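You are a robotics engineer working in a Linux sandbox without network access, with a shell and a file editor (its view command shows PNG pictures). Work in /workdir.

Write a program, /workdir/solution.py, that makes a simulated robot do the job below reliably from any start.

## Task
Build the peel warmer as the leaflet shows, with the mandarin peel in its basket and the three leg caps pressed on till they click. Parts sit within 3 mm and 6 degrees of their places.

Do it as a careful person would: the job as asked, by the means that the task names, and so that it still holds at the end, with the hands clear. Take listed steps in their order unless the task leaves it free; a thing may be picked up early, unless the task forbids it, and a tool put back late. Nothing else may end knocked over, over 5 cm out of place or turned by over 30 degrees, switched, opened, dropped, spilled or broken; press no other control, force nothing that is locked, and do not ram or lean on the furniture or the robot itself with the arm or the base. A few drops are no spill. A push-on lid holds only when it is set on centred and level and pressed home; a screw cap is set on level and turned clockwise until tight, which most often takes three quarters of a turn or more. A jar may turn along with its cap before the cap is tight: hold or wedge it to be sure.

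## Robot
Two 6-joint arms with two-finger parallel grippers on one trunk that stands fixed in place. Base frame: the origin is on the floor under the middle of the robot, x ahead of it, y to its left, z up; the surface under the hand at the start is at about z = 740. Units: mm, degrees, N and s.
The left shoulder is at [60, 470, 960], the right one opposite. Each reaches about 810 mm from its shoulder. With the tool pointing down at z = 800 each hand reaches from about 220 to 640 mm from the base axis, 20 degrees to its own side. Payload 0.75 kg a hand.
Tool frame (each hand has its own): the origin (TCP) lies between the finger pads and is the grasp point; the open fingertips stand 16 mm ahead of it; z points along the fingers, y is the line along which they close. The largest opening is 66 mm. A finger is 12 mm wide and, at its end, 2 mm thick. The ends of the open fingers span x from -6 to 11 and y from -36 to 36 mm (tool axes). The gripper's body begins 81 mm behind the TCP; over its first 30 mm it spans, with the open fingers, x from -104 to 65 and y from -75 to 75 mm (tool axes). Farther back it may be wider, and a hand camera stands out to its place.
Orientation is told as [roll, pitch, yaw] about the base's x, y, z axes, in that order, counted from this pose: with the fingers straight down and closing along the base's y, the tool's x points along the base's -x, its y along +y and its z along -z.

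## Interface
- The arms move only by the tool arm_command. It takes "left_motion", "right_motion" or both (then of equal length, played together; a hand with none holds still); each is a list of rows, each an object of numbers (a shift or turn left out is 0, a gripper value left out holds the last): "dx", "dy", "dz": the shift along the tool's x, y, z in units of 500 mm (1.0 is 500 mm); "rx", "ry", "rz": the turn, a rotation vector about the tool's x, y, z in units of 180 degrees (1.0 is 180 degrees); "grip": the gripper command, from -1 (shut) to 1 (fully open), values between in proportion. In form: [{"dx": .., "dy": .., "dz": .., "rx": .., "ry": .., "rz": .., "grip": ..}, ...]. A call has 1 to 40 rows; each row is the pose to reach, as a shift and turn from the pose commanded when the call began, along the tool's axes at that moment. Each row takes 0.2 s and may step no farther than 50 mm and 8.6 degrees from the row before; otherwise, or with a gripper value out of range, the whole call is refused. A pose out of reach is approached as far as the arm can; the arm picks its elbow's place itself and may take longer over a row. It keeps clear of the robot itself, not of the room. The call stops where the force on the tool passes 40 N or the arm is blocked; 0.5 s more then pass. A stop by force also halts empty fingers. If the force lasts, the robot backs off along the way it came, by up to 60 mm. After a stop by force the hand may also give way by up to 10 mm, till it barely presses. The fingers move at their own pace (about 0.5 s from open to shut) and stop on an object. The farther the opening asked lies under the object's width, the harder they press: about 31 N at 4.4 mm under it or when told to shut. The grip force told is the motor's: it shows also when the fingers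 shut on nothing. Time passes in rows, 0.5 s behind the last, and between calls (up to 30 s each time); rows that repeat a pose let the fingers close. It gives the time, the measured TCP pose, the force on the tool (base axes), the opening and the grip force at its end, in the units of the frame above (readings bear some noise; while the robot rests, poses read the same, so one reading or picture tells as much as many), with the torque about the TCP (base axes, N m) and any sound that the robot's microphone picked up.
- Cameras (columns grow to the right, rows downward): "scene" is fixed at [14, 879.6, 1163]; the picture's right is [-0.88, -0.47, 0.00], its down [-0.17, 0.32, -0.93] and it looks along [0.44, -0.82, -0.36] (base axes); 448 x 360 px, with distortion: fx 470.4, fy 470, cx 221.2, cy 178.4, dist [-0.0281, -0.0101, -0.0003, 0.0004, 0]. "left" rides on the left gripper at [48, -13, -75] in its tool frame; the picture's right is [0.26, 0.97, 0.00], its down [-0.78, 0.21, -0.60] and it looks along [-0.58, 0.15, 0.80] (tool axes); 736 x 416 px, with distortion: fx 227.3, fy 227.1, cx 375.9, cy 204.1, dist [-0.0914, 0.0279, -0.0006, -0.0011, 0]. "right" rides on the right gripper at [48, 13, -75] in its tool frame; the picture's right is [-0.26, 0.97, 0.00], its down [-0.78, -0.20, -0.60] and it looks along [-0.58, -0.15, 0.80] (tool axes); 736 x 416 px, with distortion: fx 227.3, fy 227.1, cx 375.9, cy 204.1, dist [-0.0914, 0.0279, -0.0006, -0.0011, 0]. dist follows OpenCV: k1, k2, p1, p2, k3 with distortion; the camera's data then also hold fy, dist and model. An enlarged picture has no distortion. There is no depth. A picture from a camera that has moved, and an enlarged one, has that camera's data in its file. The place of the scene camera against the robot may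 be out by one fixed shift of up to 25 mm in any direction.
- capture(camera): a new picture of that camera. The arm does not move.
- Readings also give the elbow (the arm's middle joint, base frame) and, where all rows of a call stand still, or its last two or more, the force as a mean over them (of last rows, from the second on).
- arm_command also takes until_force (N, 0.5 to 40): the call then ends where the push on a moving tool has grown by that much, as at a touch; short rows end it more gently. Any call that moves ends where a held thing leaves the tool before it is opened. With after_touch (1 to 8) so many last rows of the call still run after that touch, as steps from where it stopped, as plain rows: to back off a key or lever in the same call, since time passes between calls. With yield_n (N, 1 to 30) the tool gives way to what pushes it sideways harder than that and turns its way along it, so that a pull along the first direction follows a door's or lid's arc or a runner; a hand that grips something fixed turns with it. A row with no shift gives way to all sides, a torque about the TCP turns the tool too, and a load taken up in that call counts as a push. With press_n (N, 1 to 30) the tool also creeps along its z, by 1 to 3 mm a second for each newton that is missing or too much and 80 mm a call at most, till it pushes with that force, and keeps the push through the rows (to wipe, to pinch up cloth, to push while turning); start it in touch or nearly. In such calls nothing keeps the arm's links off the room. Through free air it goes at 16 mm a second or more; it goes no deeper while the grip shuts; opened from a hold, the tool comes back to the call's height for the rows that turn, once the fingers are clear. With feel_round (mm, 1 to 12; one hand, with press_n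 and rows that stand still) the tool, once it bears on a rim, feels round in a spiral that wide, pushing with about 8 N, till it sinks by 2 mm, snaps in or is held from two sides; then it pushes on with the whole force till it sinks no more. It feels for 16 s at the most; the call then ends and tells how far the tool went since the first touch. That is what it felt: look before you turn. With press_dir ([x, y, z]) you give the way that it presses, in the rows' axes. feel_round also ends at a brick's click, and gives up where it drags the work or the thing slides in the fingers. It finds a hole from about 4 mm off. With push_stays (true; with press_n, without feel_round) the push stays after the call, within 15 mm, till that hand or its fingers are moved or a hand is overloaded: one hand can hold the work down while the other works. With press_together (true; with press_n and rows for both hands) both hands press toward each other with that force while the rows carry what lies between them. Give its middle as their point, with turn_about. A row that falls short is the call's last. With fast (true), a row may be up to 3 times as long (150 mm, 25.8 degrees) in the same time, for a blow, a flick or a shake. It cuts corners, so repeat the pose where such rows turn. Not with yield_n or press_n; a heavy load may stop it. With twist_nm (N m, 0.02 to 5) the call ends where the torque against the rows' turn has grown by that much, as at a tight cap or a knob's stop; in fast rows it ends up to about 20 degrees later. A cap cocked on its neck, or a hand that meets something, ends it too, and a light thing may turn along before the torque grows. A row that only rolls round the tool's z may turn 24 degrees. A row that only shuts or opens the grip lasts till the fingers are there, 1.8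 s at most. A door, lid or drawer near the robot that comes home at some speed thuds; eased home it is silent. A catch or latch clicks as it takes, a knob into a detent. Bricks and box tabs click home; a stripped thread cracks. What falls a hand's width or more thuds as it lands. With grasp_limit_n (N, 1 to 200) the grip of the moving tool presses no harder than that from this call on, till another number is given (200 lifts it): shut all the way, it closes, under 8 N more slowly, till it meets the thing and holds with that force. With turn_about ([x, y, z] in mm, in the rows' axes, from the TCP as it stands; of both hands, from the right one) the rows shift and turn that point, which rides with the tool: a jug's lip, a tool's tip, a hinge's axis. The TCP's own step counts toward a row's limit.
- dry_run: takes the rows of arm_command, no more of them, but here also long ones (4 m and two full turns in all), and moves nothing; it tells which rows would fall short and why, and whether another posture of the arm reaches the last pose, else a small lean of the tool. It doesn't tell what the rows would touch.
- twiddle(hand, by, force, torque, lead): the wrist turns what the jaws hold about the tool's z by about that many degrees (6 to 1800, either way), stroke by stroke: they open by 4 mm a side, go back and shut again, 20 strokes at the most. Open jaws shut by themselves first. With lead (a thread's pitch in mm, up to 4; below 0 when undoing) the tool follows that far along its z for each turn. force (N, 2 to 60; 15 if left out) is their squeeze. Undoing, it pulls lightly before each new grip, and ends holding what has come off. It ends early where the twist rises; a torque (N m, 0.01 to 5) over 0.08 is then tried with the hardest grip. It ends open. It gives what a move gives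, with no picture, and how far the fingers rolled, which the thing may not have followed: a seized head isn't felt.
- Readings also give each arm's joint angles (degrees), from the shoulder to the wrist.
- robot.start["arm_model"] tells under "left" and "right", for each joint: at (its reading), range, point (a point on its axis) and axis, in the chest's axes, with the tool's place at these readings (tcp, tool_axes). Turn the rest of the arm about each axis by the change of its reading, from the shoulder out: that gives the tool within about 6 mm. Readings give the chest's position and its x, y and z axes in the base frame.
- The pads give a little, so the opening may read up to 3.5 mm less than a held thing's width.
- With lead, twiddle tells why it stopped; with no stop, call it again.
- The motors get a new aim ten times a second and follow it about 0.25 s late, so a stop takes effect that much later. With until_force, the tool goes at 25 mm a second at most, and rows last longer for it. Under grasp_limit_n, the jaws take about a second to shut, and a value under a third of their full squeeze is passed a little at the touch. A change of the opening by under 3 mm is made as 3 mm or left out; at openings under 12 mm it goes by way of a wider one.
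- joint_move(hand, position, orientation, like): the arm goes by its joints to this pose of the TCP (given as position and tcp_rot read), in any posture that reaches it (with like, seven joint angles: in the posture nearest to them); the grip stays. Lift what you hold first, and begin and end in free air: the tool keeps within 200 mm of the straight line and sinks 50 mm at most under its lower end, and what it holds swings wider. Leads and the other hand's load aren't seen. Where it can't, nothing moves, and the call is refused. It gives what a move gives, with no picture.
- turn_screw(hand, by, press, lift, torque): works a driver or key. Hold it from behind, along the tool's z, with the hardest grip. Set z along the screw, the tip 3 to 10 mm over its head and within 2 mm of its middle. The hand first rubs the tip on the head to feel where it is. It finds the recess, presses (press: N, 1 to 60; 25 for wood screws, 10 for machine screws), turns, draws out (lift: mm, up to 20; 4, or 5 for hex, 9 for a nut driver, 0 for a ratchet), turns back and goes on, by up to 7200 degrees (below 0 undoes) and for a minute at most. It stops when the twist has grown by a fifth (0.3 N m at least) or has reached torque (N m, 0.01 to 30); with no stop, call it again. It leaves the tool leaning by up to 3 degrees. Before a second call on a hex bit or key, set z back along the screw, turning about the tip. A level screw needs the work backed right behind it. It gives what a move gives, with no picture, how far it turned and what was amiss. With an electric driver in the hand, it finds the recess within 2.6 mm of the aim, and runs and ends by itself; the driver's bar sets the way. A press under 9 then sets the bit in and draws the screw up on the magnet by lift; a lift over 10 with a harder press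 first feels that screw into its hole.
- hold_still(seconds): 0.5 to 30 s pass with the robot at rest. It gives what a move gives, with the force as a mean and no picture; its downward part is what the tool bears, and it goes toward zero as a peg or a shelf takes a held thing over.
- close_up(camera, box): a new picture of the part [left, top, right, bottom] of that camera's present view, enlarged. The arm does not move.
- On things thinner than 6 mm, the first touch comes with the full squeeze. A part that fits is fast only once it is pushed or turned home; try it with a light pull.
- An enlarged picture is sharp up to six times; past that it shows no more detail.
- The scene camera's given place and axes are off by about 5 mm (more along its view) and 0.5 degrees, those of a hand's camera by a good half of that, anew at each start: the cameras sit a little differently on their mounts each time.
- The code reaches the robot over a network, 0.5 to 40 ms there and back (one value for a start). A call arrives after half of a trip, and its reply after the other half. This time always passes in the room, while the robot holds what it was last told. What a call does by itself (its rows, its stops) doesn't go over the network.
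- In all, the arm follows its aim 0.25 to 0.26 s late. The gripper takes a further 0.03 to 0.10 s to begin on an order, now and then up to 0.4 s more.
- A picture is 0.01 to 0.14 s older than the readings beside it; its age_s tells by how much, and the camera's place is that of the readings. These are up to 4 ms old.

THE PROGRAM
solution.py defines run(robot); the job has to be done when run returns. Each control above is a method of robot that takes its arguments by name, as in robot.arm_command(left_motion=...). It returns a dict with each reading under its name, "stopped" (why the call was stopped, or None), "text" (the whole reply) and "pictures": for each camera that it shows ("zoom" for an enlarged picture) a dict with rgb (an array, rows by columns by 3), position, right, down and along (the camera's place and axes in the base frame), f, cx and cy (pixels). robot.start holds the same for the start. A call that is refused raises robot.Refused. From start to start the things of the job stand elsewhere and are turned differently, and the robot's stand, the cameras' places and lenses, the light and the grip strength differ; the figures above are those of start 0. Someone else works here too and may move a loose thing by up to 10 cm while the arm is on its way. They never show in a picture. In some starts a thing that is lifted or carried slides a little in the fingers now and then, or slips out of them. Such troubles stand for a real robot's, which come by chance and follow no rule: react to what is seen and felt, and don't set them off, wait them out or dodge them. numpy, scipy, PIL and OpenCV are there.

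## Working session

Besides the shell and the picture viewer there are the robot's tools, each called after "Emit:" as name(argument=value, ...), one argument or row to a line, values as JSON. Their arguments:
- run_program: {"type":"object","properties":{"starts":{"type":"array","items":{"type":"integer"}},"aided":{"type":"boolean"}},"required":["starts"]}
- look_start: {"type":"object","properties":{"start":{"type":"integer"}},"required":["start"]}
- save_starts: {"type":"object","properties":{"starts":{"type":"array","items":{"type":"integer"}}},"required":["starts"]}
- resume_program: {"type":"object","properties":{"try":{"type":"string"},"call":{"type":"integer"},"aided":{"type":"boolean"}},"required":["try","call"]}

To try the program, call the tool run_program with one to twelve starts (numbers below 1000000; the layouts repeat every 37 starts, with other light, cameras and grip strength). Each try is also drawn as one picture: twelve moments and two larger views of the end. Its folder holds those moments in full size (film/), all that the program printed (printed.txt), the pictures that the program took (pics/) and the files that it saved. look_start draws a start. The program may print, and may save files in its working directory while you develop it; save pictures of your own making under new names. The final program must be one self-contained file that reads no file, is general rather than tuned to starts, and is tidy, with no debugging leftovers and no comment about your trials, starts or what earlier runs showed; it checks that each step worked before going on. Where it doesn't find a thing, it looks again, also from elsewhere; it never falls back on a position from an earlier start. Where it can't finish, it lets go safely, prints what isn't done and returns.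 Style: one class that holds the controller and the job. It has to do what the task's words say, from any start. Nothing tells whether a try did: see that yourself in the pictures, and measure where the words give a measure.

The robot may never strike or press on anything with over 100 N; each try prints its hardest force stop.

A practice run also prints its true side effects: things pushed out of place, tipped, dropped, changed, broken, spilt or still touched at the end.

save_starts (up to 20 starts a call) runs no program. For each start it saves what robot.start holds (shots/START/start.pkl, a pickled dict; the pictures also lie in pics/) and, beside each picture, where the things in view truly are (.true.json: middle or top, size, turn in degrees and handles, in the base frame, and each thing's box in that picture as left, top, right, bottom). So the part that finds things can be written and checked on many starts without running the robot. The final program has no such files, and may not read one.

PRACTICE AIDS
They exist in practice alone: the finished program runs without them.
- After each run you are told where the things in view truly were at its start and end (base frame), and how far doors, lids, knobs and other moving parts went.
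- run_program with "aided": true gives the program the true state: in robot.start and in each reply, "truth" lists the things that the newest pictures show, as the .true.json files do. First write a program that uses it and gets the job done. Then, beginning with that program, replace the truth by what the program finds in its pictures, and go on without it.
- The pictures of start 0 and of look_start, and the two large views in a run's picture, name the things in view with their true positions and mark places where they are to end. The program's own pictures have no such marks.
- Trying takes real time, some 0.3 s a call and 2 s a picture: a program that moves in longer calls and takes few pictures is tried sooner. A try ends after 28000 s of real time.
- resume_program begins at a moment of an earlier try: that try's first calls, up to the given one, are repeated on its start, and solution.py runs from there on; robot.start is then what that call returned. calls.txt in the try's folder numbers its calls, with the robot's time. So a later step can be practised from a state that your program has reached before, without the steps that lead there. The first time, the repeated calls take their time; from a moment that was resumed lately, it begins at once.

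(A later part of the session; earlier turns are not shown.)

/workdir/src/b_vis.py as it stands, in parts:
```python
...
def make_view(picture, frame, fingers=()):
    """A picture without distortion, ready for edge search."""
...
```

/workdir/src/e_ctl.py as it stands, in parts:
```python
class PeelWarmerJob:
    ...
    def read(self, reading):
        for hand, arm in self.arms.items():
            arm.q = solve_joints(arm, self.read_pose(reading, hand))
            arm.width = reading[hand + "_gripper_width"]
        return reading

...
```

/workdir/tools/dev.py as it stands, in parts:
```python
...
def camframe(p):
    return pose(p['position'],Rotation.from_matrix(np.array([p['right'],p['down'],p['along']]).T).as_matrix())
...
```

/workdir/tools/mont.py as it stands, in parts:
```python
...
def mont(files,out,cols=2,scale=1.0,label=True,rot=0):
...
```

```bash
cd /workdir && cat > scratch/an9.py <<'E'
import pickle,numpy as np
np.set_printoptions(precision=2,suppress=True,linewidth=200)
L=pickle.load(open('runs/009_start22/log.pkl','rb'))
for e in L:
    if 'k' in e and 'err' in e:
        h=e['h']
        print(h[0],e['k'].ljust(5),'t%.1f'%e['time'],e['err'][:3],np.degrees(e['err'][3:]),'dq',np.degrees(e['q']-e['goal']) if 'goal' in e else '', 'lag',np.degrees(e['aim']-e['q']), np.array(e[h+'_ft_force']))
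print(L[3].keys())
E
python3 scratch/an9.py | cut -c1-230; ls runs/009_start22 runs/009_start22/film; head -c 1500 runs/009_start22/calls.txt
```

```text
l first t5.9 [ -2.    3.1 -11.9] [1.14 0.83 0.3 ] dq [-0.04  0.66  0.68  0.41  0.06 -0.5 ] lag [-0.02 -0.31 -1.13 -0.31 -0.26  0.65] [-7.4  8.2  0.3]
l still t6.8 [ -1.9   3.  -11.7] [1.14 0.83 0.3 ] dq  lag [-0.02 -0.33 -1.06 -0.31 -0.32  0.65] [-7.2  7.9  1.1]
l still t7.7 [ -1.8   2.8 -11.6] [1.14 0.83 0.3 ] dq  lag [-0.01 -0.37 -0.96 -0.31 -0.37  0.65] [-7.5  7.1  0.6]
l still t8.7 [ -1.7   2.7 -11.5] [1.07 0.76 0.3 ] dq  lag [-0.01 -0.34 -1.03 -0.32 -0.23  0.66] [-7.3  6.2 -0.5]
l still t9.6 [ -1.6   2.6 -11.4] [1.07 0.76 0.3 ] dq  lag [-0.01 -0.37 -0.97 -0.31 -0.27  0.66] [-6.   6.   0.4]
l still t10.5 [ -1.4   2.7 -11.2] [1.07 0.76 0.3 ] dq  lag [-0.04 -0.37 -0.92 -0.3  -0.31  0.62] [-4.6  6.1  0.3]
l move  t11.6 [ 0.09  2.01 -7.94] [ 0.73  0.68 -0.  ] dq [ 0.16  0.74 -0.13 -0.13  0.39  0.22] lag [-0.2  -0.65 -0.6   0.03 -0.61  0.13] [-7.3  9.1  0.1]
l fix   t12.7 [-0.81  2.31 -9.94] [0.74 0.81 0.05] dq [ 0.13  0.73  0.25 -0.18  0.12  0.14] lag [-0.17 -1.93  0.2   0.12 -0.5  -0.29] [ 6.9 -8.8 -0.8]
l fix   t13.8 [ 0.39  1.21 -7.94] [0.38 0.47 0.25] dq [ 0.1   0.69  0.11 -0.01 -0.19 -0.17] lag [-0.15 -1.89 -0.78 -0.05 -0.23  0.02] [ 0.   1.9 -2.5]
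l fix   t14.9 [ 0.49  1.11 -7.54] [ 0.5   0.35 -0.05] dq [ 0.1   0.69  0.01 -0.01 -0.11  0.18] lag [-0.15 -1.89 -0.69 -0.05  0.21  0.08] [ 3.4 -2.8 -2.1]
l move  t16.1 [ -0.4    3.   -12.61] [0.88 0.82 0.  ] dq [ 0.2   0.8   0.69 -0.16 -0.29  0.27] lag [-0.25 -2.   -0.34  0.1   0.39 -0.35] [ 8.4 -8.1 -2.2]
l fix   t17.2 [-1.2   1.8  -8.61] [0.86 0.69 0.05] dq [ 0.    0.6   0.27  0.1   0.23 -0.08] lag [-0.13 -2.12 -0.94 -0.16 -0.01 -0.12] [-1.   0.2 -4.3]
l fix   t18.3 [-0.3   0.1  -3.11] [ 0.13  0.   -0.25] dq [ 0.    0.16  0.31 -0.07 -0.36  0.3 ] lag [-0.13 -1.92 -1.09  0.02  0.02 -0.12] [ 0.5  0.4 -3.5]
l fix   t19.4 [-1.2   0.4  -2.31] [ 0.31  0.4  -0.25] dq [ 0.01  0.16  0.01 -0.3   0.33  0.38] lag [-0.14 -1.98 -0.79  0.2  -0.2  -0.54] [ 0.  -0.3 -4.4]
l move  t20.5 [-0.5   1.72 -2.34] [0.16 0.27 0.05] dq [ 0.11 -0.05  0.46 -0.14 -0.1   0.11] lag [-0.05 -0.16 -1.24  0.12 -0.1  -0.04] [-7.4  7.9 -1. ]
l fix   t21.6 [ 0.5   0.72 -1.84] [0.01 0.13 0.05] dq [ 0.11  0.12  0.12 -0.15 -0.14  0.11] lag [-0.24 -0.3  -1.09  0.05  0.13 -0.27] [-7.1  8.3 -0.3]
l fix   t22.8 [-0.5  -0.58 -0.24] [0.01 0.13 0.05] dq [-0.06  0.09 -0.15 -0.02  0.16 -0.13] lag [-0.06 -1.91 -0.87 -0.08 -0.16 -0.03] [ 2.  -2.6 -2.8]
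l fix   t23.9 [-1.2   0.52 -2.04] [0.29 0.27 0.1 ] dq [-0.08  0.07  0.13  0.12  0.19 -0.24] lag [ 0.09 -1.9  -0.06 -0.22 -0.36  0.26] [ 8.4 -9.8 -0.2]
l move  t25.0 [ 0.55  0.12 -0.41] [ 0.03 -0.33  0.15] dq [-0.06 -0.02  0.2   0.47 -0.38 -0.39] lag [ 0.08 -0.21 -0.89 -0.43  0.22  0.41] [0.3 1.2 2. ]
l fix   t26.1 [ 0.75  0.02 -2.61] [ 0.25 -0.12  0.15] dq [-0.05  0.32 -0.11  0.47 -0.12 -0.38] lag [ 0.1  -0.55 -0.85 -0.62  0.06  0.56] [-7.8  8.5 -1.1]
l fix   t27.2 [-0.75  0.52 -3.91] [0.29 0.27 0.2 ] dq [-0.06  0.27  0.15  0.19 -0.02 -0.36] lag [ 0.1  -2.09 -0.13 -0.34  0.    0.54] [ 9.5 -9.5 -1. ]
l fix   t28.3 [-0.85 -0.48 -2.31] [ 0.21  0.07 -0.35] dq [-0.07  0.2   0.02 -0.09 -0.02  0.36] lag [ 0.11 -2.02 -0.94 -0.14  0.   -0.18] [-1.5  1.2 -4.3]
l move  t29.4 [-2.52 -1.31 -3.79] [-0.12  0.13 -0.  ] dq [-0.24 -0.04  0.8  -0.04 -0.77 -0.27] lag [ 0.14 -0.19 -1.72 -0.06  0.75  0.16] [-9.1  9.6 -2. ]
l fix   t30.6 [-1.72 -1.11 -1.59] [-0.12  0.13 -0.  ] dq [-0.16 -0.03  0.36 -0.09 -0.33 -0.17] lag [ 0.2  -0.18 -1.59  0.    0.62  0.21] [-8.2 10.2 -2.1]
l fix   t31.7 [-1.22 -1.21 -0.49] [-0.12  0.13 -0.  ] dq [-0.13  0.04  0.03 -0.11 -0.07 -0.13] lag [ 0.17 -0.25 -1.41  0.02  0.49  0.17] [-8.3 10.5 -2.4]
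l fix   t32.8 [-0.92 -1.31  1.31] [0.01 0.13 0.05] dq [-0.15  0.12 -0.5   0.02  0.48 -0.22] lag [ 0.19 -1.31 -0.89 -0.11 -0.04  0.26] [-5.1  4.5 -3. ]
l move  t34.1 [-2.17 -0.5  -3.66] [ 0.31  0.4  -0.05] dq [-0.18  0.25  0.12 -0.03  0.13 -0.14] lag [ 0.22 -2.07 -0.15 -0.16 -0.15  0.17] [ 10.1 -10.1  -0.4]
l fix   t35.2 [ 0.63 -3.    3.44] [-0.22 -0.2  -0.1 ] dq [-0.16  0.2  -0.93  0.04  0.43 -0.07] lag [ 0.2  -2.13 -0.46 -0.17 -0.49  0.16] [-1.4  1.6 -3.7]
l fix   t36.3 [-1.67 -0.8  -2.06] [-0.05  0.19 -0.1 ] dq [-0.12  0.06  0.27 -0.2  -0.23  0.04] lag [ 0.16 -1.98 -0.35  0.01  0.17  0.06] [  8.2 -11.3  -0.3]
l fix   t37.5 [-1.47 -1.1   1.14] [-0.05  0.19 -0.1 ] dq [-0.13 -0.05 -0.17 -0.2   0.32  0.03] lag [ 0.17 -1.87 -0.87  0.11 -0.07 -0.01] [ 2.3 -3.9 -1.9]
l move  t38.6 [-0.29  1.82 -2.73] [ 0.31  0.4  -0.05] dq [ 0.15  0.11  0.18 -0.27  0.21  0.32] lag [-0.16 -0.32 -1.15  0.19 -0.18 -0.32] [-6.2  7.1  0.7]
l fix   t39.7 [ 0.71 -1.78  2.87] [-0.42 -0.28  0.05] dq [-0.06 -0.06 -0.29 -0.01 -0.15 -0.12] lag [-0.01 -1.86 -0.76  0.03  0.1  -0.01] [ 8. -8. -1.]
l fix   t40.8 [-1.29  0.62 -1.73] [0.09 0.2  0.05] dq [-0.04 -0.07  0.4  -0.05 -0.13 -0.09] lag [ 0.08 -0.19 -0.59  0.08  0.26  0.18] [ 1.7 -1.4  1.9]
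l fix   t41.9 [-0.89  0.62 -1.83] [0.35 0.21 0.15] dq [-0.08  0.11  0.03  0.26  0.27 -0.34] lag [ 0.12 -0.36 -0.96 -0.23 -0.14  0.44] [-4.5  4.3 -0.5]
l move  t43.0 [-1.13 -2.42  1.01] [-0.19  0.06 -0.  ] dq [-0.22  0.12 -0.37 -0.06  0.15 -0.23] lag [ 0.26 -2.01  0.02 -0.13 -0.13  0.32] [ 8.8 -8.4 -0.9]
l fix   t44.1 [-1.93 -0.92 -0.59] [ 0.09  0.2  -0.05] dq [-0.19  0.01  0.02 -0.02  0.16 -0.15] lag [ 0.23 -1.96 -0.23  0.03 -0.16  0.34] [  9.1 -10.3   0.1]
l fix   t45.3 [-1.93 -0.72 -0.29] [ 0.16  0.27 -0.05] dq [-0.17  0.02 -0.08 -0.03  0.36 -0.13] lag [ 0.21 -1.97 -0.43  0.06 -0.35  0.31] [ 0.7 -1.  -3.3]
l fix   t46.4 [-1.83 -1.12 -0.29] [ 0.01  0.13 -0.05] dq [-0.2  -0.01  0.04 -0.01  0.07 -0.17] lag [ 0.24 -1.93 -0.26  0.03 -0.06  0.35] [  9.1 -10.8  -0.5]
l down  t47.3 [-0.7 -0.5 -0.6] [-0.19  0.06 -0.  ] dq [-0.04 -0.06  0.26 -0.17 -0.3  -0.01] lag [ 0.08 -0.23 -1.21 -0.    0.26  0.2 ] [-7.7  8.6 -2.3]
l down  t48.2 [-0.4  0.4 -0.5] [ 0.19 -0.06 -0.  ] dq [-0.06 -0.05  0.14  0.24  0.   -0.12] lag [ 0.12 -0.22 -0.36 -0.21 -0.03  0.31] [ 2. -2.  3.]
l down  t49.1 [ 0.1 -0.1 -0.3] [ 0.19 -0.06 -0.1 ] dq [-0.04  0.11 -0.17  0.16  0.16  0.04] lag [ 0.09 -0.36 -0.1  -0.26 -0.18  0.15] [ 1.1 -2.2  3. ]
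l down  t50.0 [ 0.5 -0.2 -0.2] [ 0.19 -0.06 -0.1 ] dq [-0.01  0.18 -0.32  0.14  0.24  0.07] lag [ 0.07 -0.48  0.12 -0.24 -0.33 -0.1 ] [ 1.9 -1.6  2.4]
l down  t51.0 [-0.5  0.4 -0.6] [ 0.19 -0.06 -0.1 ] dq [-0.05 -0.05  0.18  0.17 -0.02  0.01] lag [ 0.1  -0.32 -0.25 -0.27 -0.16 -0.1 ] [ 2.  -1.2  2.2]
l down  t51.9 [0.2 0.1 0. ] [ 0.19 -0.06 -0.1 ] dq [-0.01  0.07 -0.16  0.15  0.19  0.06] lag [ 0.07 -0.44  0.02 -0.25 -0.37 -0.14] [ 2.2 -0.7  3.7]
l down  t52.8 [ 0.  -0.1 -0.5] [ 0.19 -0.06 -0.1 ] dq [-0.05  0.1  -0.12  0.17  0.12  0.02] lag [ 0.1  -0.5   0.04 -0.27 -0.37 -0.1 ] [ 2.3 -0.5  2.2]
l down  t53.7 [ 0.   0.3 -0.3] [ 0.19 -0.06 -0.1 ] dq [-0.02  0.03 -0.02  0.15  0.1   0.05] lag [ 0.07 -0.46 -0.01 -0.25 -0.4  -0.13] [ 1.5 -2.4  3.3]
r first t59.9 [ -2.7   0.5 -11.3] [-1.13  0.69  0.35] dq [ 0.27  1.06 -0.11 -0.24  0.36 -0.03] lag [-0.21 -0.71 -0.34  0.14 -0.46 -0.16] [-6.9 -6.6  1.2]
r still t60.9 [ -2.6   0.6 -11.2] [-1.13  0.69  0.35] dq  lag [-0.21 -0.73 -0.27  0.14 -0.5  -0.16] [-6.9 -8.  -0.1]
r still t61.8 [ -2.5   0.7 -11.1] [-1.13  0.69  0.35] dq  lag [-0.21 -0.76 -0.2   0.13 -0.54 -0.16] [-6.4 -7.3  0.5]
r still t62.7 [ -2.3   0.8 -11.1] [-1.13  0.69  0.35] dq  lag [-0.2  -0.81 -0.12  0.13 -0.58 -0.15] [-6.6 -6.7  0.6]
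r still t63.6 [ -2.2   0.9 -11. ] [-1.06  0.62  0.35] dq  lag [-0.2  -0.77 -0.19  0.13 -0.44 -0.15] [-5.9 -4.8 -0.5]
r still t64.5 [ -2.    0.8 -11.2] [-1.06  0.62  0.35] dq  lag [-0.18 -0.8  -0.19  0.12 -0.42 -0.12] [-4.9 -5.9  1.3]
r move  t65.6 [ 0.39 -2.39 -7.44] [-0.45  0.54 -0.15] dq [-0.21  0.54  0.27  0.15 -0.11 -0.12] lag [ 0.07 -1.65 -0.05 -0.05 -0.14 -0.06] [6.2 6.9 0.4]
r fix   t66.7 [ 0.29 -2.39 -5.84] [-0.73  0.68 -0.2 ] dq [-0.17  0.58 -0.23 -0.03  0.65  0.05] lag [ 0.12 -1.7  -0.17  0.02 -0.55  0.1 ] [-3.2 -3.8 -3.1]
r fix   t67.8 [ 0.59 -1.99 -5.94] [-0.51  0.48 -0.2 ] dq [-0.16  0.53 -0.02 -0.03  0.19  0.06] lag [ 0.11 -1.65  0.13  0.06 -0.39 -0.15] [6.  7.4 0.6]
r fix   t69.0 [ 0.49 -2.09 -5.94] [-0.51  0.48 -0.1 ] dq [-0.18  0.5   0.03  0.05  0.16 -0.11] lag [ 0.13 -1.62  0.08 -0.01 -0.44 -0.03] [6.6 6.4 0.4]
r move  t70.3 [ -1.5   -0.6  -12.81] [-0.82  0.88 -0.15] dq [ 0.06  1.01  0.31  0.02 -0.12  0.24] lag [-0.11 -2.12 -0.62 -0.02 -0.04 -0.11] [ 6.4  7.5 -2.4]
r fix   t71.4 [ -1.1   -1.   -11.81] [-1.01  0.82 -0.05] dq [ 0.04  1.01  0.07 -0.08  0.22  0.11] lag [-0.09 -2.47 -0.5   0.08 -0.34 -0.2 ] [ 1.8  0.4 -4.6]
r fix   t72.5 [-0.2   0.2  -6.71] [-0.42  0.28 -0.05] dq [ 0.06  0.62  0.04 -0.15 -0.15  0.17] lag [-0.12 -2.08 -0.5   0.19 -0.12 -0.26] [ 7.6  8.4 -0.8]
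r fix   t73.6 [-0.1   0.2  -5.21] [-0.22  0.2   0.  ] dq [ 0.02  0.44  0.13 -0.   -0.27  0.03] lag [-0.07 -2.15 -0.59  0.04  0.07 -0.12] [ 5.1  6.1 -3.5]
r move  t74.7 [ 0.   -3.28 -6.94] [-0.46  0.67 -0.2 ] dq [-0.26  0.27  0.6   0.26 -0.07 -0.13] lag [ 0.21 -0.27 -1.06 -0.22 -0.14  0.04] [-6.  -6.9  0.2]
r fix   t75.9 [ 0.8  -1.68 -3.94] [-0.34  0.08 -0.3 ] dq [-0.08  0.22  0.28 -0.35 -0.19  0.34] lag [ 0.   -2.1  -0.98  0.34 -0.02 -0.31] [ 1.9  2.4 -4.4]
r fix   t77.0 [ 0.9  -1.08 -3.24] [-0.26  0.01 -0.2 ] dq [-0.06  0.24  0.13 -0.29 -0.17  0.23] lag [ 0.01 -2.13 -0.94  0.23 -0.04 -0.27] [ 1.6  1.8 -4.5]
r fix   t78.1 [ 1.   -1.28 -2.54] [-0.19 -0.06 -0.2 ] dq [-0.08  0.12  0.24 -0.28 -0.26  0.21] lag [ 0.04 -2.01 -1.05  0.22  0.06 -0.25] [ 1.2  1.3 -4.2]
r move  t79.2 [-1.95  0.72 -3.31] [-0.22  0.2   0.2 ] dq [ 0.17  0.19  0.2   0.02 -0.09 -0.04] lag [-0.12 -0.29 -1.01 -0.09 -0.09  0.  ] [-7.8 -8.1 -0.6]
r fix   t80.3 [-1.05  1.42 -1.11] [-0.07  0.07  0.3 ] dq [ 0.13  0.21 -0.2   0.12  0.09 -0.23] lag [-0.15 -2.09 -0.7  -0.11 -0.29  0.12] [-1.6 -1.3 -3.4]
r fix   t81.4 [-1.95  0.32 -3.31] [-0.28  0.14  0.35] dq [ 0.14  0.12  0.33  0.04 -0.15 -0.25] lag [-0.16 -2.   -0.22  0.09  0.    0.15] [ 8.6  9.7 -1.4]
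r fix   t82.5 [-0.35  1.22  0.29] [ 0.07 -0.07  0.2 ] dq [ 0.08  0.08 -0.17  0.08 -0.01 -0.16] lag [-0.1  -1.97 -0.64 -0.01 -0.23  0.06] [ 2.1  2.  -3.1]
r move  t83.7 [ 1.58 -1.01 -3.09] [-0. -0. -0.] dq [-0.2   0.24  0.18  0.14 -0.42 -0.28] lag [ 0.18 -2.12 -0.2  -0.22  0.18  0.25] [ 9.4  8.9 -1.6]
r fix   t84.8 [ 0.48 -2.01 -3.39] [-0.37  0.34 -0.  ] dq [-0.19  0.22  0.11  0.11  0.18 -0.24] lag [ 0.14 -2.2  -0.86  0.02 -0.25  0.14] [ 0.8  0.5 -4.4]
r fix   t85.9 [ 0.48 -1.91 -2.59] [-0.29  0.27  0.  ] dq [-0.18  0.13  0.13  0.11  0.14 -0.23] lag [ 0.14 -2.11 -0.88  0.02 -0.22  0.13] [ 1.4  1.2 -4. ]
r fix   t87.0 [ 0.48 -1.81 -2.29] [-0.29  0.27  0.  ] dq [-0.17  0.13  0.07  0.1   0.19 -0.22] lag [ 0.13 -2.11 -0.82  0.03 -0.28  0.12] [ 0.9  1.8 -3.9]
r move  t88.1 [-2.87 -0.1  -3.76] [-0.23  0.34  0.15] dq [ 0.17 -0.01  0.62  0.1  -0.21  0.  ] lag [-0.21 -0.16 -1.37  0.03  0.13 -0.11] [-7.1 -8.3  0.7]
r fix   t89.2 [-1.47  1.7  -1.46] [0.12 0.13 0.1 ] dq [ 0.17  0.14  0.03  0.15 -0.18  0.04] lag [-0.1  -0.32 -1.02 -0.06  0.03 -0.14] [-6.9 -8.5 -1. ]
r fix   t90.4 [-1.57  2.   -0.16] [0.25 0.12 0.05] dq [ 0.18  0.05 -0.03  0.21 -0.13  0.1 ] lag [-0.12 -2.03 -0.97 -0.12 -0.01 -0.07] [ 4.2  5.5 -3.4]
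r fix   t91.5 [-1.57  1.9   0.34] [0.32 0.05 0.05] dq [ 0.17 -0.05  0.09  0.21 -0.25  0.1 ] lag [-0.11 -1.93 -0.6  -0.11  0.11 -0.01] [ 8.4 10.5 -1.2]
r move  t92.6 [-0.89 -1.78 -2.03] [-0.54  0.15 -0.05] dq [ 0.04 -0.01  0.25 -0.37  0.27  0.22] lag [ 0.03 -1.97 -0.34  0.24 -0.27 -0.13] [ 9.2 10.2 -1.7]
r fix   t93.7 [-0.09  0.32  0.97] [-0.06 -0.06 -0.05] dq [ 0.07 -0.02 -0.15 -0.19  0.18  0.2 ] lag [-0.09 -1.74 -0.85  0.21 -0.29 -0.2 ] [-1.  -1.4 -4.1]
r fix   t94.8 [-0.49 -0.18  0.17] [-0.13  0.   -0.05] dq [ 0.07 -0.05  0.03 -0.19  0.13  0.19] lag [-0.02 -1.08 -0.22  0.29 -0.24 -0.19] [4.8 6.1 1.2]
r fix   t95.9 [-0.79  0.12 -2.23] [-0.09  0.2  -0.05] dq [ 0.05  0.16  0.1   0.04 -0.05  0.11] lag [-0.   -0.41 -0.68  0.06 -0.06 -0.11] [-5.4 -5.1  0.6]
r move  t97.3 [ 2.07 -0.62 -1.79] [ 0.13 -0.01 -0.05] dq [-0.24  0.23 -0.03  0.22 -0.31 -0.26] lag [ 0.12 -2.21 -0.92 -0.13  0.17  0.16] [ 0.6  0.5 -4.9]
r fix   t98.4 [ 0.67 -1.02 -1.79] [-0.22  0.2  -0.1 ] dq [-0.11  0.2  -0.1   0.03  0.2  -0.03] lag [ 0.1  -2.26 -0.51 -0.02 -0.22  0.03] [ 3.9  4.3 -3.7]
r fix   t99.5 [ 1.17 -0.42 -1.09] [-0.   0.  -0.1] dq [-0.11  0.16 -0.07  0.   -0.09 -0.01] lag [ 0.09 -2.23 -0.14 -0.01  0.    0.02] [ 9.7 10.6 -0.3]
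r fix   t100.6 [ 1.07 -0.52 -0.89] [ 0.07 -0.07 -0.1 ] dq [-0.11  0.06  0.11 -0.01 -0.26  0.  ] lag [ 0.09 -2.13 -0.31  0.    0.16  0.01] [ 9.2  9.7 -0.7]
r down  t101.5 [ 0.1 -0.  -1. ] [ 0.07 -0.07 -0.1 ] dq [ 0.01 -0.01  0.24 -0.08 -0.33  0.15] lag [ 0.04 -0.26 -1.17  0.16  0.23 -0.15] [-7.9 -8.8 -0.9]
r down  t102.4 [-0.2 -0.9 -1.5] [-0.21  0.07 -0.05] dq [-0.01  0.01  0.21 -0.12 -0.02  0.07] lag [ 0.01 -0.27 -0.46  0.23 -0.03 -0.13] [1.1 2.4 1.8]
r down  t103.4 [ 0.3 -0.5 -0.5] [-0.21  0.07 -0.05] dq [-0.02  0.11 -0.16 -0.11  0.26  0.05] lag [ 0.01 -0.38 -0.17  0.23 -0.3  -0.11] [1.4 0.8 3. ]
r down  t104.3 [ 0.4 -0.5 -0.8] [-0.28  0.14 -0.05] dq [-0.03  0.2  -0.3  -0.11  0.4   0.04] lag [ 0.01 -0.51  0.04  0.22 -0.55 -0.1 ] [1.2 1.5 2.9]
r down  t105.2 [0.5 0.3 0.9] [ 0.13 -0.01 -0.05] dq [-0.04  0.02 -0.18  0.09  0.06 -0.01] lag [ 0.02 -0.42  0.03  0.02 -0.37 -0.05] [0.7 1.8 2.9]
r down  t106.1 [-0.2 -0.5  0. ] [ 0.06  0.06 -0.05] dq [-0.04 -0.11  0.2   0.1  -0.09 -0.01] lag [ 0.02 -0.28 -0.28 -0.1  -0.24 -0.02] [-0.8 -0.9  3. ]
r down  t107.0 [ 0.1 -0.2  0.7] [ 0.06  0.06 -0.05] dq [-0.04 -0.06 -0.03  0.1   0.09 -0.02] lag [ 0.02 -0.34 -0.12 -0.11 -0.39  0.01] [1.2 0.7 2. ]
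r down  t108.0 [ 0.4  0.4 -0.4] [ 0.06  0.06 -0.05] dq [-0.02  0.15 -0.19  0.09  0.04  0.01] lag [ 0.   -0.52  0.05 -0.09 -0.37  0.01] [1.9 1.6 3.2]
dict_keys(['stopped', 'time', 'left_position', 'left_tcp_rot', 'left_ft_force', 'left_mean force', 'left_torque', 'left_gripper_width', 'left_gripper_force', 'left_joint angles', 'left_elbow', 'right_position', 'right_tcp_rot', 'r
runs/009_start22:
calls.txt
film
film.png
log.pkl
pics
printed.txt
solution.py

runs/009_start22/film:
00_0s.png
01_12s.png
02_23s.png
03_28s.png
04_40s.png
05_51s.png
06_63s.png
07_74s.png
08_85s.png
09_90s.png
10_102s.png
11_111s.png
1 0.8 s joint_move
2 1.5 s joint_move
3 3.4 s arm_command
4 5.9 s arm_command
5 6.8 s arm_command
6 7.7 s arm_command
7 8.7 s arm_command
8 9.6 s arm_command
9 10.5 s arm_command
10 11.6 s arm_command
11 12.7 s arm_command
12 13.8 s arm_command
13 14.9 s arm_command
14 16.1 s arm_command
15 17.2 s arm_command
16 18.3 s arm_command
17 19.4 s arm_command
18 20.5 s arm_command
19 21.6 s arm_command
20 22.8 s arm_command
21 23.9 s arm_command
22 25.0 s arm_command
23 26.1 s arm_command
24 27.2 s arm_command
25 28.3 s arm_command
26 29.4 s arm_command
27 30.6 s arm_command
28 31.7 s arm_command
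29 32.8 s arm_command
30 34.1 s arm_command
31 35.2 s arm_command
32 36.3 s arm_command
33 37.5 s arm_command
34 38.6 s arm_command
35 39.7 s arm_command
36 40.8 s arm_command
37 41.9 s arm_command
38 43.0 s arm_command
39 44.1 s arm_command
40 45.3 s arm_command
41 46.4 s arm_command
42 47.3 s arm_command
43 48.2 s arm_command
44 49.1 s arm_command
45 50.0 s arm_command
46 51.0 s arm_command
47 51.9 s arm_command
48 52.8 s arm_command
49 53.7 s arm_command
50 56.8 s arm_command
51 59.9 s arm_command
52 60.9 s arm_command
53 61.8 s arm_command
54 62.7 s arm_command
55 63.6 s arm_command
56 64.5 s arm_command
57 65.6 s arm_command
58 66.7 s arm_command
59 67.8 s arm_command
60 69.0 s arm_command
61 70.3 s arm_command
62 71.4 s arm_command
63 72.5 s arm_command
64 73.6 s arm_command
65 74.7 s arm_command
66 75.9 s arm_command
67 77.0 s arm_command
68 78.1 s arm_command
69 79.2 s arm_command
7
```

View /workdir/start0/pics/000_scene.png

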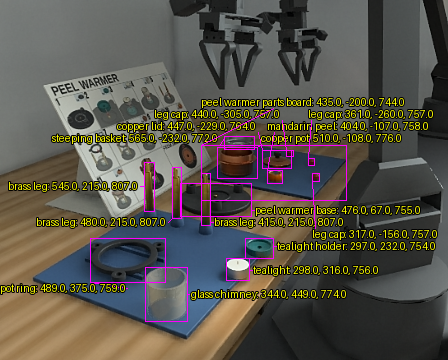

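```bash
cd /workdir && cat scratch/f3.py scratch/f5.py tools/truth.py tools/mont.py; python3 scratch/f5.py | tail -30; python3 -c "
import json;print(json.dumps(json.load(open('shots/0/pics/000_scene.true.json')))[:1500])" 2>/dev/null || ls shots/0 shots/0/pics
```

```text
exec(open('/workdir/tools/dev.py').read())
tri=lambda r:[(r*np.cos(a),r*np.sin(a)) for a in np.radians([0,120,240])]
def make(x):
    return shape(([(0,0)],[(0,0),(80,0),(80,x[0],.3),(x[1],x[2],.3),(0,x[2])]),
        (tri(x[3]),[(x[4],x[2]),(x[5],x[2],.3),(x[6],30,.7),(x[7],30,.5),(x[4],x[8],.7)]),
        ([(0,0)],[(0,x[2]),(x[9],x[2],.5),(x[9],x[10]),(x[11],x[12]),(0,x[12])]),
        ([(0,0)],[(x[13],x[2]),(x[14],x[2]),(x[14],x[15]),(x[14]-1,x[15]+1),(x[13]+1,x[15]+1),(x[13],x[15])]))
x0=[10,78,12,62,5,12,10.5,6.5,28,4,16,2.5,17.5,30,33.5,15]
B=make(x0);F=[]
for run,tag,c0,st in(('007_start0','cal_z',[476,67,740],11),('007_start22','cal_z',[476,3,740],11),('008_start0','peel warmer base_z',[476,67,740],1)):
  L=pickle.load(open(f'runs/{run}/log.pkl','rb'))
  for d in [d for d in L if d['tag']==tag][::st]:
    p=d['pictures']['zoom']; v=make_view(p,camframe(p))
    T=pose(c0,about_z(1)); eye=v.frame[:3,3]
    c=search(v,B,[shifted(T,(T[:3,3]-eye)*k) for k in(-.06,-.03,0,.03,.06)],30,keep=2)
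    r=max((refine([v],B,x,(20,10),blur=(8,5,3,2,1.3,1)) for x in c),key=lambda r:r.found)
    if r.found>.5: F.append((v,r.frame))
x,F=fitgeom(make,x0,F,iters=6)
mont([draw(v,[(make(x),T)]) for v,T in F[-4:]],'scratch/a.png',2)
exec(open('/workdir/tools/dev.py').read())
from kin import *
from scipy.optimize import least_squares
D=pickle.load(open('scratch/cal.pkl','rb'))
for (s,h),V in D.items():
    st=pickle.load(open(f'shots/{s}/start.pkl','rb')); K=Kin(st,h); rec=[]; M=[]
    for v in V:
        d=v['state']; T=pose(d[h+'_position'],rpy(d[h+'_tcp_rot'])); M.append(inverse(T)@v['cam'])
    M0=pose(np.mean([m[:3,3] for m in M],0),Rotation.from_matrix([m[:3,:3] for m in M]).mean().as_matrix())
    prev=None
    for v in V:
        d=v['state']; q=np.radians(np.array(d[h+'_joint angles'])[IDX]); T=v['cam']@inverse(M0); q=K.ik(T[:3,3],T[:3,:3],q)
        p,R,J,P=K.fk(q,True); A=J[3:].T
        # gravity torque: masses on upper arm, forearm, hand
        ms=[(0.9,(P[1]+P[2])/2,1),(0.9,(P[2]+P[4])/2,2),(0.9,p-110*R[:,2],5)]
        g=np.array([sum(A[j]@np.cross(c-P[j],[0,0,-9.81*m])/1000 for m,c,k in ms if k>=j) for j in range(6)])
        sg=np.zeros(6) if prev is None else np.where(np.abs(q-prev[0])>np.radians(.3),np.sign(q-prev[0]),prev[1]); prev=(q,sg)
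        rec.append((q,g,sg,inverse(v['cam'])@v['obj']))
    B0=pose([476,67 if s==0 else 3,740],about_z(1 if s==0 else 0))
    def res(x,use):
        o=[];M=M0.copy();M=nudged(M,x[18:24]*[1,1,1,.01745,.01745,.01745])
        for q,g,sg,Z in rec:
            qq=q+np.radians(x[:6]+x[6:12]*g*use[0]+x[12:18]*sg*use[1]); T=pose(*K.fk(qq))@M@Z
            o.append(twist_to(B0,T)*[1,1,1,57.3,57.3,57.3])
        return np.array(o)
    print(s,h,'M0',M0[:3,3],'sd',np.std([twist_to(M0,m) for m in M],0)*[1,1,1,57,57,57],'raw',res(np.zeros(24),(0,0)).std(0))
    for use in((0,0),(1,0),(1,1)):
        x=least_squares(lambda x:np.r_[(res(x,use)*[1,1,1,3,3,3]).ravel(),x[:18]*.2,x[18:21]*.2,x[21:]*2],np.zeros(24),loss='soft_l1').x
        r=res(x,use); print('  ',use,'rms',np.sqrt((r**2).mean(0)),'off',x[:6],'\n        sag',x[6:12],'lash',x[12:18],'cam',x[18:])
    pickle.dump((r,rec),open(f'scratch/r_{s}_{h}.pkl','wb'))
import json,pickle
def truth(s):
    T=[];seen=set()
    for c in ['scene','left','right']:
        for t in json.load(open(f'/workdir/shots/{s}/pics/000_{c}.true.json'))['things']:
            k=(t['name'],tuple(t['centre']))
            if k in seen: continue
            seen.add(k); T.append(t)
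    return T
import sys
from PIL import Image, ImageDraw
def mont(files,out,cols=2,scale=1.0,label=True,rot=0):
    ims=[Image.open(f).convert('RGB') if isinstance(f,str) else Image.fromarray(f) for f in files]
    if rot: ims=[i.rotate(rot,expand=True) for i in ims]
    ims=[i.resize((int(i.width*scale),int(i.height*scale)),Image.LANCZOS) for i in ims]
    w=max(i.width for i in ims);h=max(i.height for i in ims)
    rows=(len(ims)+cols-1)//cols
    M=Image.new('RGB',(w*cols,h*rows))
    for k,i in enumerate(ims):
        M.paste(i,((k%cols)*w,(k//cols)*h))
        if label and isinstance(files[k],str): ImageDraw.Draw(M).text(((k%cols)*w+3,(k//cols)*h+3),files[k].split('/')[-1],fill=(255,255,0))
    M.save(out)
if __name__=='__main__':
    out,cols,scale=sys.argv[1],int(sys.argv[2]),float(sys.argv[3])
    mont(sys.argv[4:],out,cols,scale)
0 left M0 [ 47.39 -12.01 -73.77] sd [0.52 0.69 0.2  0.03 0.04 0.03] raw [5.47 2.56 3.39 0.17 0.67 0.74]
   (0, 0) rms [0.33 0.27 0.73 0.08 0.08 0.03] off [ 0.8   1.56 -1.65 -3.59  2.76 -0.36] 
        sag [-0. -0.  0. -0. -0. -0.] lash [-0.  0. -0.  0.  0. -0.] cam [-2.04  2.71 -6.21  0.31 -0.2  -0.01]
   (1, 0) rms [0.25 0.21 0.25 0.09 0.1  0.05] off [ 0.78  2.54 -2.17 -3.61  2.69 -0.4 ] 
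        sag [-0.   -0.1   0.12 -0.93 -0.47 -0.02] lash [ 0. -0.  0.  0. -0. -0.] cam [-1.93  2.45 -7.2   0.33 -0.1  -0.01]
   (1, 1) rms [0.23 0.21 0.23 0.09 0.1  0.05] off [ 0.78  2.56 -2.36 -3.61  2.68 -0.4 ] 
        sag [-0.   -0.1   0.17 -0.95 -0.48 -0.02] lash [-0.01 -0.    0.01 -0.    0.    0.  ] cam [-1.92  2.43 -7.32  0.33 -0.1  -0.01]
0 right M0 [ 48.02  13.18 -74.59] sd [0.28 0.23 0.17 0.04 0.03 0.03] raw [ 2.35  7.45 10.1   0.79  0.12  0.78]
   (0, 0) rms [0.16 0.17 0.26 0.06 0.09 0.05] off [-2.29 -0.29  0.25  5.22  1.45 -0.62] 
        sag [ 0. -0. -0.  0. -0.  0.] lash [ 0. -0.  0.  0. -0.  0.] cam [ 4.78 -1.95 -3.9  -0.4  -0.05  0.02]
   (1, 0) rms [0.16 0.17 0.24 0.06 0.06 0.03] off [-2.28  0.02  0.57  5.22  1.53 -0.59] 
        sag [ 0.   -0.03 -0.09 -0.38 -0.45  0.  ] lash [-0.  0. -0.  0. -0. -0.] cam [ 4.98 -1.99 -4.23 -0.42  0.03  0.02]
   (1, 1) rms [0.16 0.16 0.24 0.06 0.06 0.03] off [-2.28 -0.    0.99  5.21  1.52 -0.58] 
        sag [ 0.   -0.03 -0.19 -0.38 -0.44  0.  ] lash [-0.   -0.   -0.01  0.   -0.   -0.  ] cam [ 4.98 -2.   -4.26 -0.43  0.03  0.02]
22 left M0 [ 48.46 -11.92 -74.33] sd [0.34 0.24 0.21 0.03 0.04 0.03] raw [2.21 0.85 1.11 0.21 0.18 0.21]
   (0, 0) rms [0.2  0.12 0.15 0.08 0.05 0.02] off [ 0.46  0.42 -0.69 -1.07  0.6  -2.1 ] 
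        sag [ 0. -0.  0. -0. -0. -0.] lash [ 0. -0.  0.  0. -0. -0.] cam [-2.44 -0.35 -3.93  0.26 -0.15  0.03]
   (1, 0) rms [0.17 0.12 0.16 0.07 0.05 0.02] off [ 0.44  0.37  0.32 -1.03  0.64 -2.14] 
        sag [ 0.    0.01 -0.26 -0.04  0.04  0.  ] lash [-0.  0.  0. -0.  0.  0.] cam [-2.33 -0.48 -3.86  0.24 -0.15  0.03]
   (1, 1) rms [0.17 0.12 0.15 0.07 0.05 0.02] off [ 0.44  0.38  0.37 -1.02  0.64 -2.15] 
        sag [ 0.    0.01 -0.28 -0.03  0.03  0.01] lash [-0.    0.01  0.01  0.    0.01  0.  ] cam [-2.32 -0.51 -3.87  0.23 -0.15  0.03]
22 right M0 [ 48.44  12.93 -74.7 ] sd [0.2  0.21 0.15 0.04 0.04 0.03] raw [3.17 2.16 3.74 0.08 0.33 0.43]
   (0, 0) rms [0.15 0.28 0.51 0.07 0.07 0.02] off [-0.64 -0.64  1.05  2.4  -1.67  0.93] 
        sag [-0. -0. -0.  0.  0. -0.] lash [-0. -0. -0. -0. -0. -0.] cam [ 2.24  1.85  0.48 -0.01 -0.29 -0.  ]
   (1, 0) rms [0.12 0.2  0.19 0.1  0.04 0.03] off [-0.69 -1.25  0.26  2.47 -1.76  0.85] 
        sag [-0.    0.05  0.24  0.1   0.05 -0.03] lash [-0.  0.  0. -0. -0.  0.] cam [ 1.99  2.19  0.86  0.02 -0.28 -0.  ]
   (1, 1) rms [0.12 0.2  0.19 0.09 0.04 0.03] off [-0.69 -1.26  0.29  2.47 -1.77  0.85] 
        sag [-0.    0.05  0.23  0.09  0.08 -0.02] lash [-0. -0.  0. -0.  0.  0.] cam [ 2.02  2.2   0.88  0.02 -0.28 -0.  ]
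{"time_s": 0.0, "things": [{"name": "peel warmer base", "centre": [476.0, 67.0, 755.0], "size": [160.0, 160.0, 30.0], "yaw": -89.0, "tilt": 0, "foot_top_z": [740.0, 770.0], "box": [180, 183, 251, 216]}, {"name": "tealight holder", "centre": [297.0, 232.0, 754.0], "size": [48.0, 47.0, 12.0], "yaw": 115.0, "tilt": 0, "foot_top_z": [748.0, 760.0], "box": [245, 238, 273, 258]}, {"name": "tealight", "centre": [298.0, 316.0, 756.0], "size": [38.0, 38.0, 16.0], "yaw": 105.0, "tilt": 0, "foot_top_z": [748.0, 764.0], "box": [226, 258, 249, 280]}, {"name": "glass chimney", "centre": [344.0, 449.0, 774.0], "size": [58.0, 58.0, 52.0], "yaw": 126.0, "tilt": 0, "foot_top_z": [748.0, 800.0], "box": [145, 267, 187, 321]}, {"name": "brass leg", "centre": [415.0, 215.0, 807.0], "size": [15.0, 15.0, 119.0], "yaw": -90.0, "tilt": 0, "foot_top_z": [748.0, 867.0], "box": [201, 173, 210, 225]}, {"name": "brass leg", "centre": [480.0, 215.0, 807.0], "size": [15.0, 15.0, 119.0], "yaw": -90.0, "tilt": 0, "foot_top_z": [748.0, 867.0], "box": [172, 167, 181, 218]}, {"name": "brass leg", "centre": [545.0, 215.0, 807.0], "size": [15.0, 15.0, 119.0], "yaw": -90.0, "tilt": 0, "foot_top_z": [748.0, 867.0], "box": [144, 162, 154, 211]}, {"name": "pot ring", "centre": [489.0, 375.0, 759.0], "size": [129.0, 126.0, 8.0], "yaw": -90.0, "tilt": 0, "foot_top_z": [755.0, 763.0], "box": [90, 238, 165, 282]}, {"name": "copper pot", "centre": [510.0, -108.0, 776.0], "size": [100.0, 98.0, 56.0], "yaw": -90.0, "tilt": 0,
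```

View /workdir/start0/pics/000_left.png

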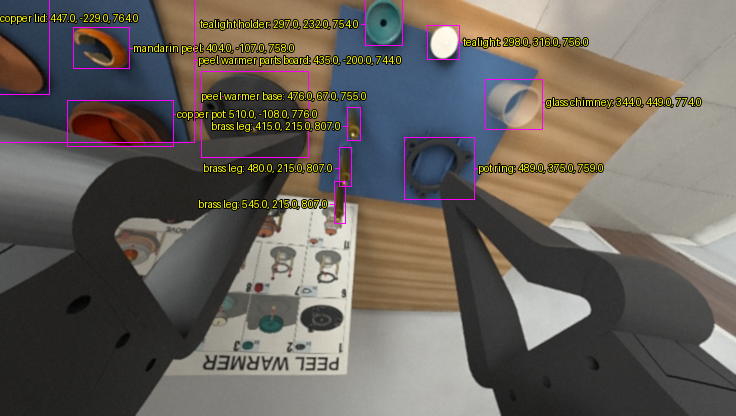

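```bash
cd /workdir && cat > scratch/v1.py <<'E'
exec(open('/workdir/tools/dev.py').read())
L=pickle.load(open('runs/008_start0/log.pkl','rb'))
O=[d for d in L if d['tag']=='own']
ims=[]
for d in O:
    for c,p in d['pictures'].items():
        print(c,d[c+'_gripper_width'],end=';'); ims.append(make_view(p,camframe(p)).rgb)
mont([ims[i] for i in (0,2,4,9)],'scratch/a.png',2)
E
python3 scratch/v1.py
```

```text
Traceback (most recent call last):
  File "/workdir/scratch/v1.py", line 7, in <module>
    print(c,d[c+'_gripper_width'],end=';'); ims.append(make_view(p,camframe(p)).rgb)
            ~^^^^^^^^^^^^^^^^^^^^
KeyError: 'right_gripper_width'
```

View /workdir/scratch/a.png

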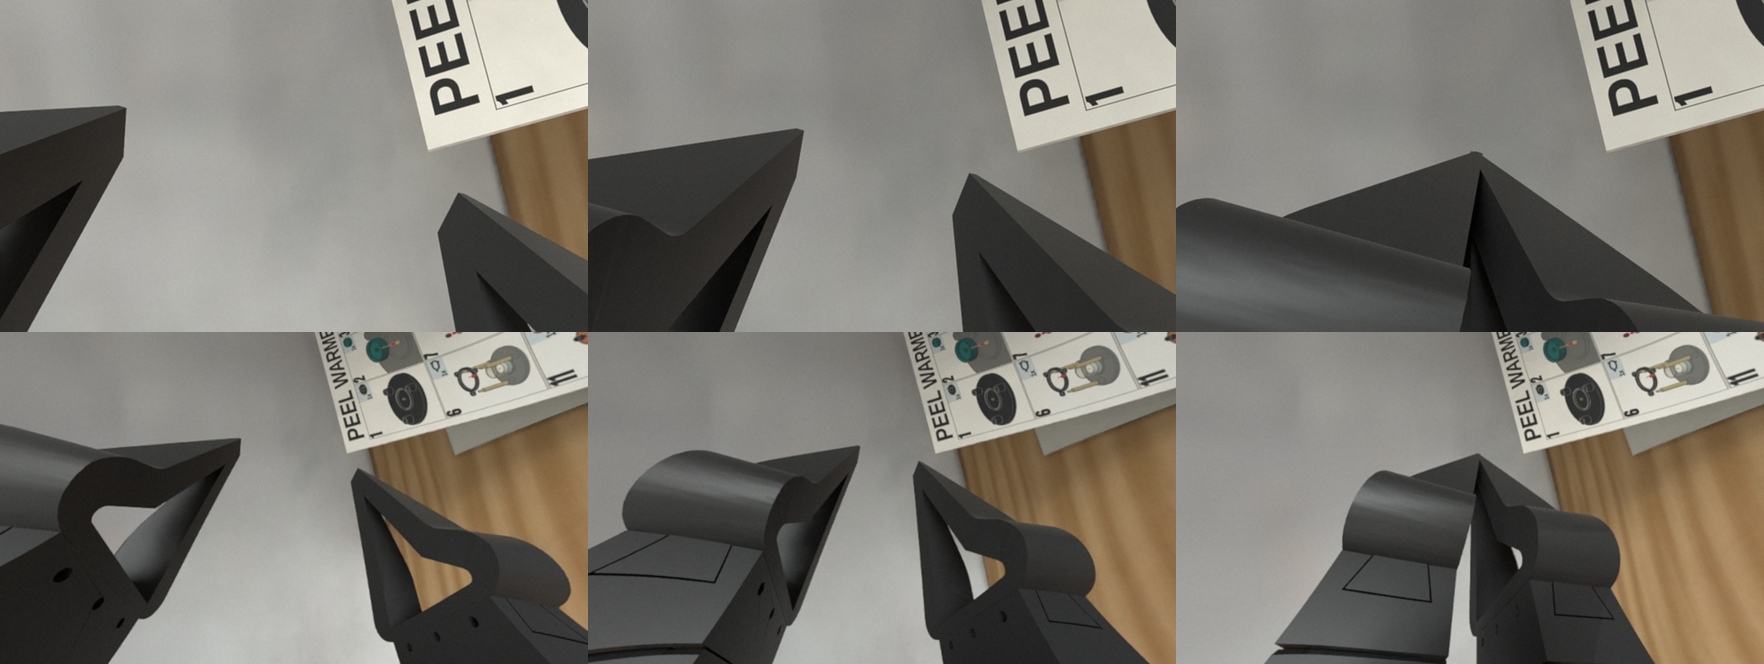

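```bash
cd /workdir && cat tools/exp2.py | head -40; cat > scratch/v1.py <<'E'
exec(open('/workdir/tools/dev.py').read())
L=pickle.load(open('runs/008_start0/log.pkl','rb'))
print(L[5].keys())
n=0
for d in L:
    if 'zoom' in d['pictures'] and n<3:
        p=d['pictures']['zoom']; print({k:v for k,v in p.items() if k!='rgb'},p['rgb'].shape); n+=1
st=pickle.load(open('shots/0/start.pkl','rb'));print({k:v for k,v in st['pictures']['left'].items() if k!='rgb'}); print(st['text'][:600]); print(st.keys())
E
python3 scratch/v1.py; grep -c . runs/008_start0/calls.txt
```

```text
def lean(az,th,roll=0):
    """tool leaning by th toward azimuth az (tip goes toward az), camera behind"""
    return rotv([0,0,np.radians(az)])@rotv([0,-np.radians(th),0])@R0@rotv([0,0,np.radians(roll)])
SH={'left':np.array([60,470,960.]),'right':np.array([60,-470,960.])}
CAM={'left':np.array([48,-13,-75.]),'right':np.array([48,13,-75.])}
AX={'left':np.array([[.26,.97,0],[-.78,.21,-.6],[-.58,.15,.8]]),'right':np.array([[-.26,.97,0],[-.78,-.2,-.6],[-.58,-.15,.8]])}
def reach(h,p,R): return np.linalg.norm(np.array(p)-200*R[:,2]-SH[h])
def aim(h,R,target,dist,v=100,u=376):
    d=AX[h].T@np.array([(u-376)/227,(v-204)/227,1]); d=R@d/np.linalg.norm(d)
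    return np.array(target)-dist*d-R@CAM[h]
def azim(h,p): return np.degrees(np.arctan2(p[1]-SH[h][1],p[0]-SH[h][0]))
def body_low(p,R):
    P=np.array([[x,y,z] for x in(-104,65) for y in(-75,75) for z in(-81,-111)])
    return (P@R.T+p)[:,2].min()
GP=np.array([[x,y,z] for x in np.linspace(-104,65,9) for y in np.linspace(-75,75,7) for z in(-81,-111,-150)]+[[x,y*s,z] for x in(-15,15) for s in(-1,1) for y,z in((36,16),(45,-15),(60,-45))],float)
def clear(p,R,T):
    P=GP@R.T+p; m=P[:,2].min()-750
    for t in T:
        c=np.array(t['centre'])
        if 'leaflet' in t['name']:
            sel=np.abs(P[:,1]-c[1])<240
            if sel.any(): m=min(m,(((c[0]-100)-P[sel,0])*.82+(P[sel,2]-740)*.57).min())
        elif 'board' not in t['name']:
            m=min(m,np.maximum(np.hypot(*(P[:,:2]-c[:2]).T)-t['size'][0]/2,P[:,2]-t['foot_top_z'][1]).min())
    return m
def hop(x,h,p,R,z=930):
    pp,RR=x.cmd[h]
    if pp[2]<z: x.go(h,[pp[0],pp[1],z],RR,step=45,ang=8,hold=0)
    if p[2]<z: x.go(h,[p[0],p[1],z],R,step=45,ang=8,hold=0)
    x.go(h,p,R,step=45,ang=8,hold=3)
dict_keys(['stopped', 'time', 'left_position', 'left_tcp_rot', 'left_ft_force', 'left_torque', 'left_gripper_width', 'left_gripper_force', 'left_joint angles', 'left_elbow', 'right_position', 'right_tcp_rot', 'right_ft_force', 'right_torque', 'right_gripper_width', 'right_gripper_force', 'right_joint angles', 'right_elbow', "left joints allow a turn about the tool's z of", 'chest position', 'chest axes', 'truth', 'pictures', 'tag', 'state', 'cmd', 'hand'])
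{'position': array([295.5, 162.9, 821.5]), 'right': array([ 0.4 ,  0.9 , -0.17]), 'down': array([-0.02,  0.19,  0.98]), 'along': array([ 0.91, -0.39,  0.1 ]), 'f': 412.6, 'cx': 371.0, 'cy': 400.5, 'age_s': 0.035} (416, 736, 3)
{'position': array([320. , -12.3, 837.6]), 'right': array([-0.54,  0.8 , -0.28]), 'down': array([-0.21,  0.2 ,  0.96]), 'along': array([0.82, 0.57, 0.06]), 'f': 379.4, 'cx': 360.0, 'cy': 367.6, 'age_s': 0.037} (416, 736, 3)
{'position': array([317.5,  90.1, 871. ]), 'right': array([ 0.07,  0.99, -0.12]), 'down': array([0.11, 0.12, 0.99]), 'along': array([ 0.99, -0.08, -0.1 ]), 'f': 385.9, 'cx': 361.6, 'cy': 374.1, 'age_s': 0.028} (416, 736, 3)
{'position': array([ 316.3,  193.3, 1116.1]), 'right': array([-0.25,  0.97,  0.01]), 'down': array([0.78, 0.2 , 0.59]), 'along': array([ 0.57,  0.16, -0.81]), 'f': 227.3, 'cx': 375.9, 'cy': 204.1, 'fy': 227.1, 'dist': array([-0.09,  0.03, -0.  , -0.  ,  0.  ]), 'model': 'radial', 'age_s': 0.035}
time: 0.0
left_position: [362.5, 207.4, 1041.8]
left_tcp_rot: [0.6, 0.6, -0.2]
left_ft_force: [0.9, -0.5, -0.5]
left_torque: [-0.01, 0.0, 0.01]
left_gripper_width: 66.0
left_gripper_force: 0.0
left_joint angles: [41.0, 8.6, 0.0, 82.6, 0.0, 89.7, 40.8]
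left_elbow: [138.1, 402.1, 1248.1]
right_position: [345.8, -68.8, 1008.0]
right_tcp_rot: [-0.8, 0.5, 0.2]
right_ft_force: [-0.1, -0.2, 0.6]
right_torque: [0.01, -0.01, 0.0]
right_gripper_width: 66.0
right_gripper_force: 0.1
right_joint angles: [54.6, 28.7, 0.0, 58.8, 0.0, 93.6, 54.3]
right_elbow: [174.1, -310.1, 1195.0]
chest position: [-0.0, -0.
dict_keys(['stopped', 'text', 'time', 'left_position', 'left_tcp_rot', 'left_ft_force', 'left_torque', 'left_gripper_width', 'left_gripper_force', 'left_joint angles', 'left_elbow', 'right_position', 'right_tcp_rot', 'right_ft_force', 'right_torque', 'right_gripper_width', 'right_gripper_force', 'right_joint angles', 'right_elbow', 'chest position', 'chest axes', 'pictures', 'arm_model'])
333
```

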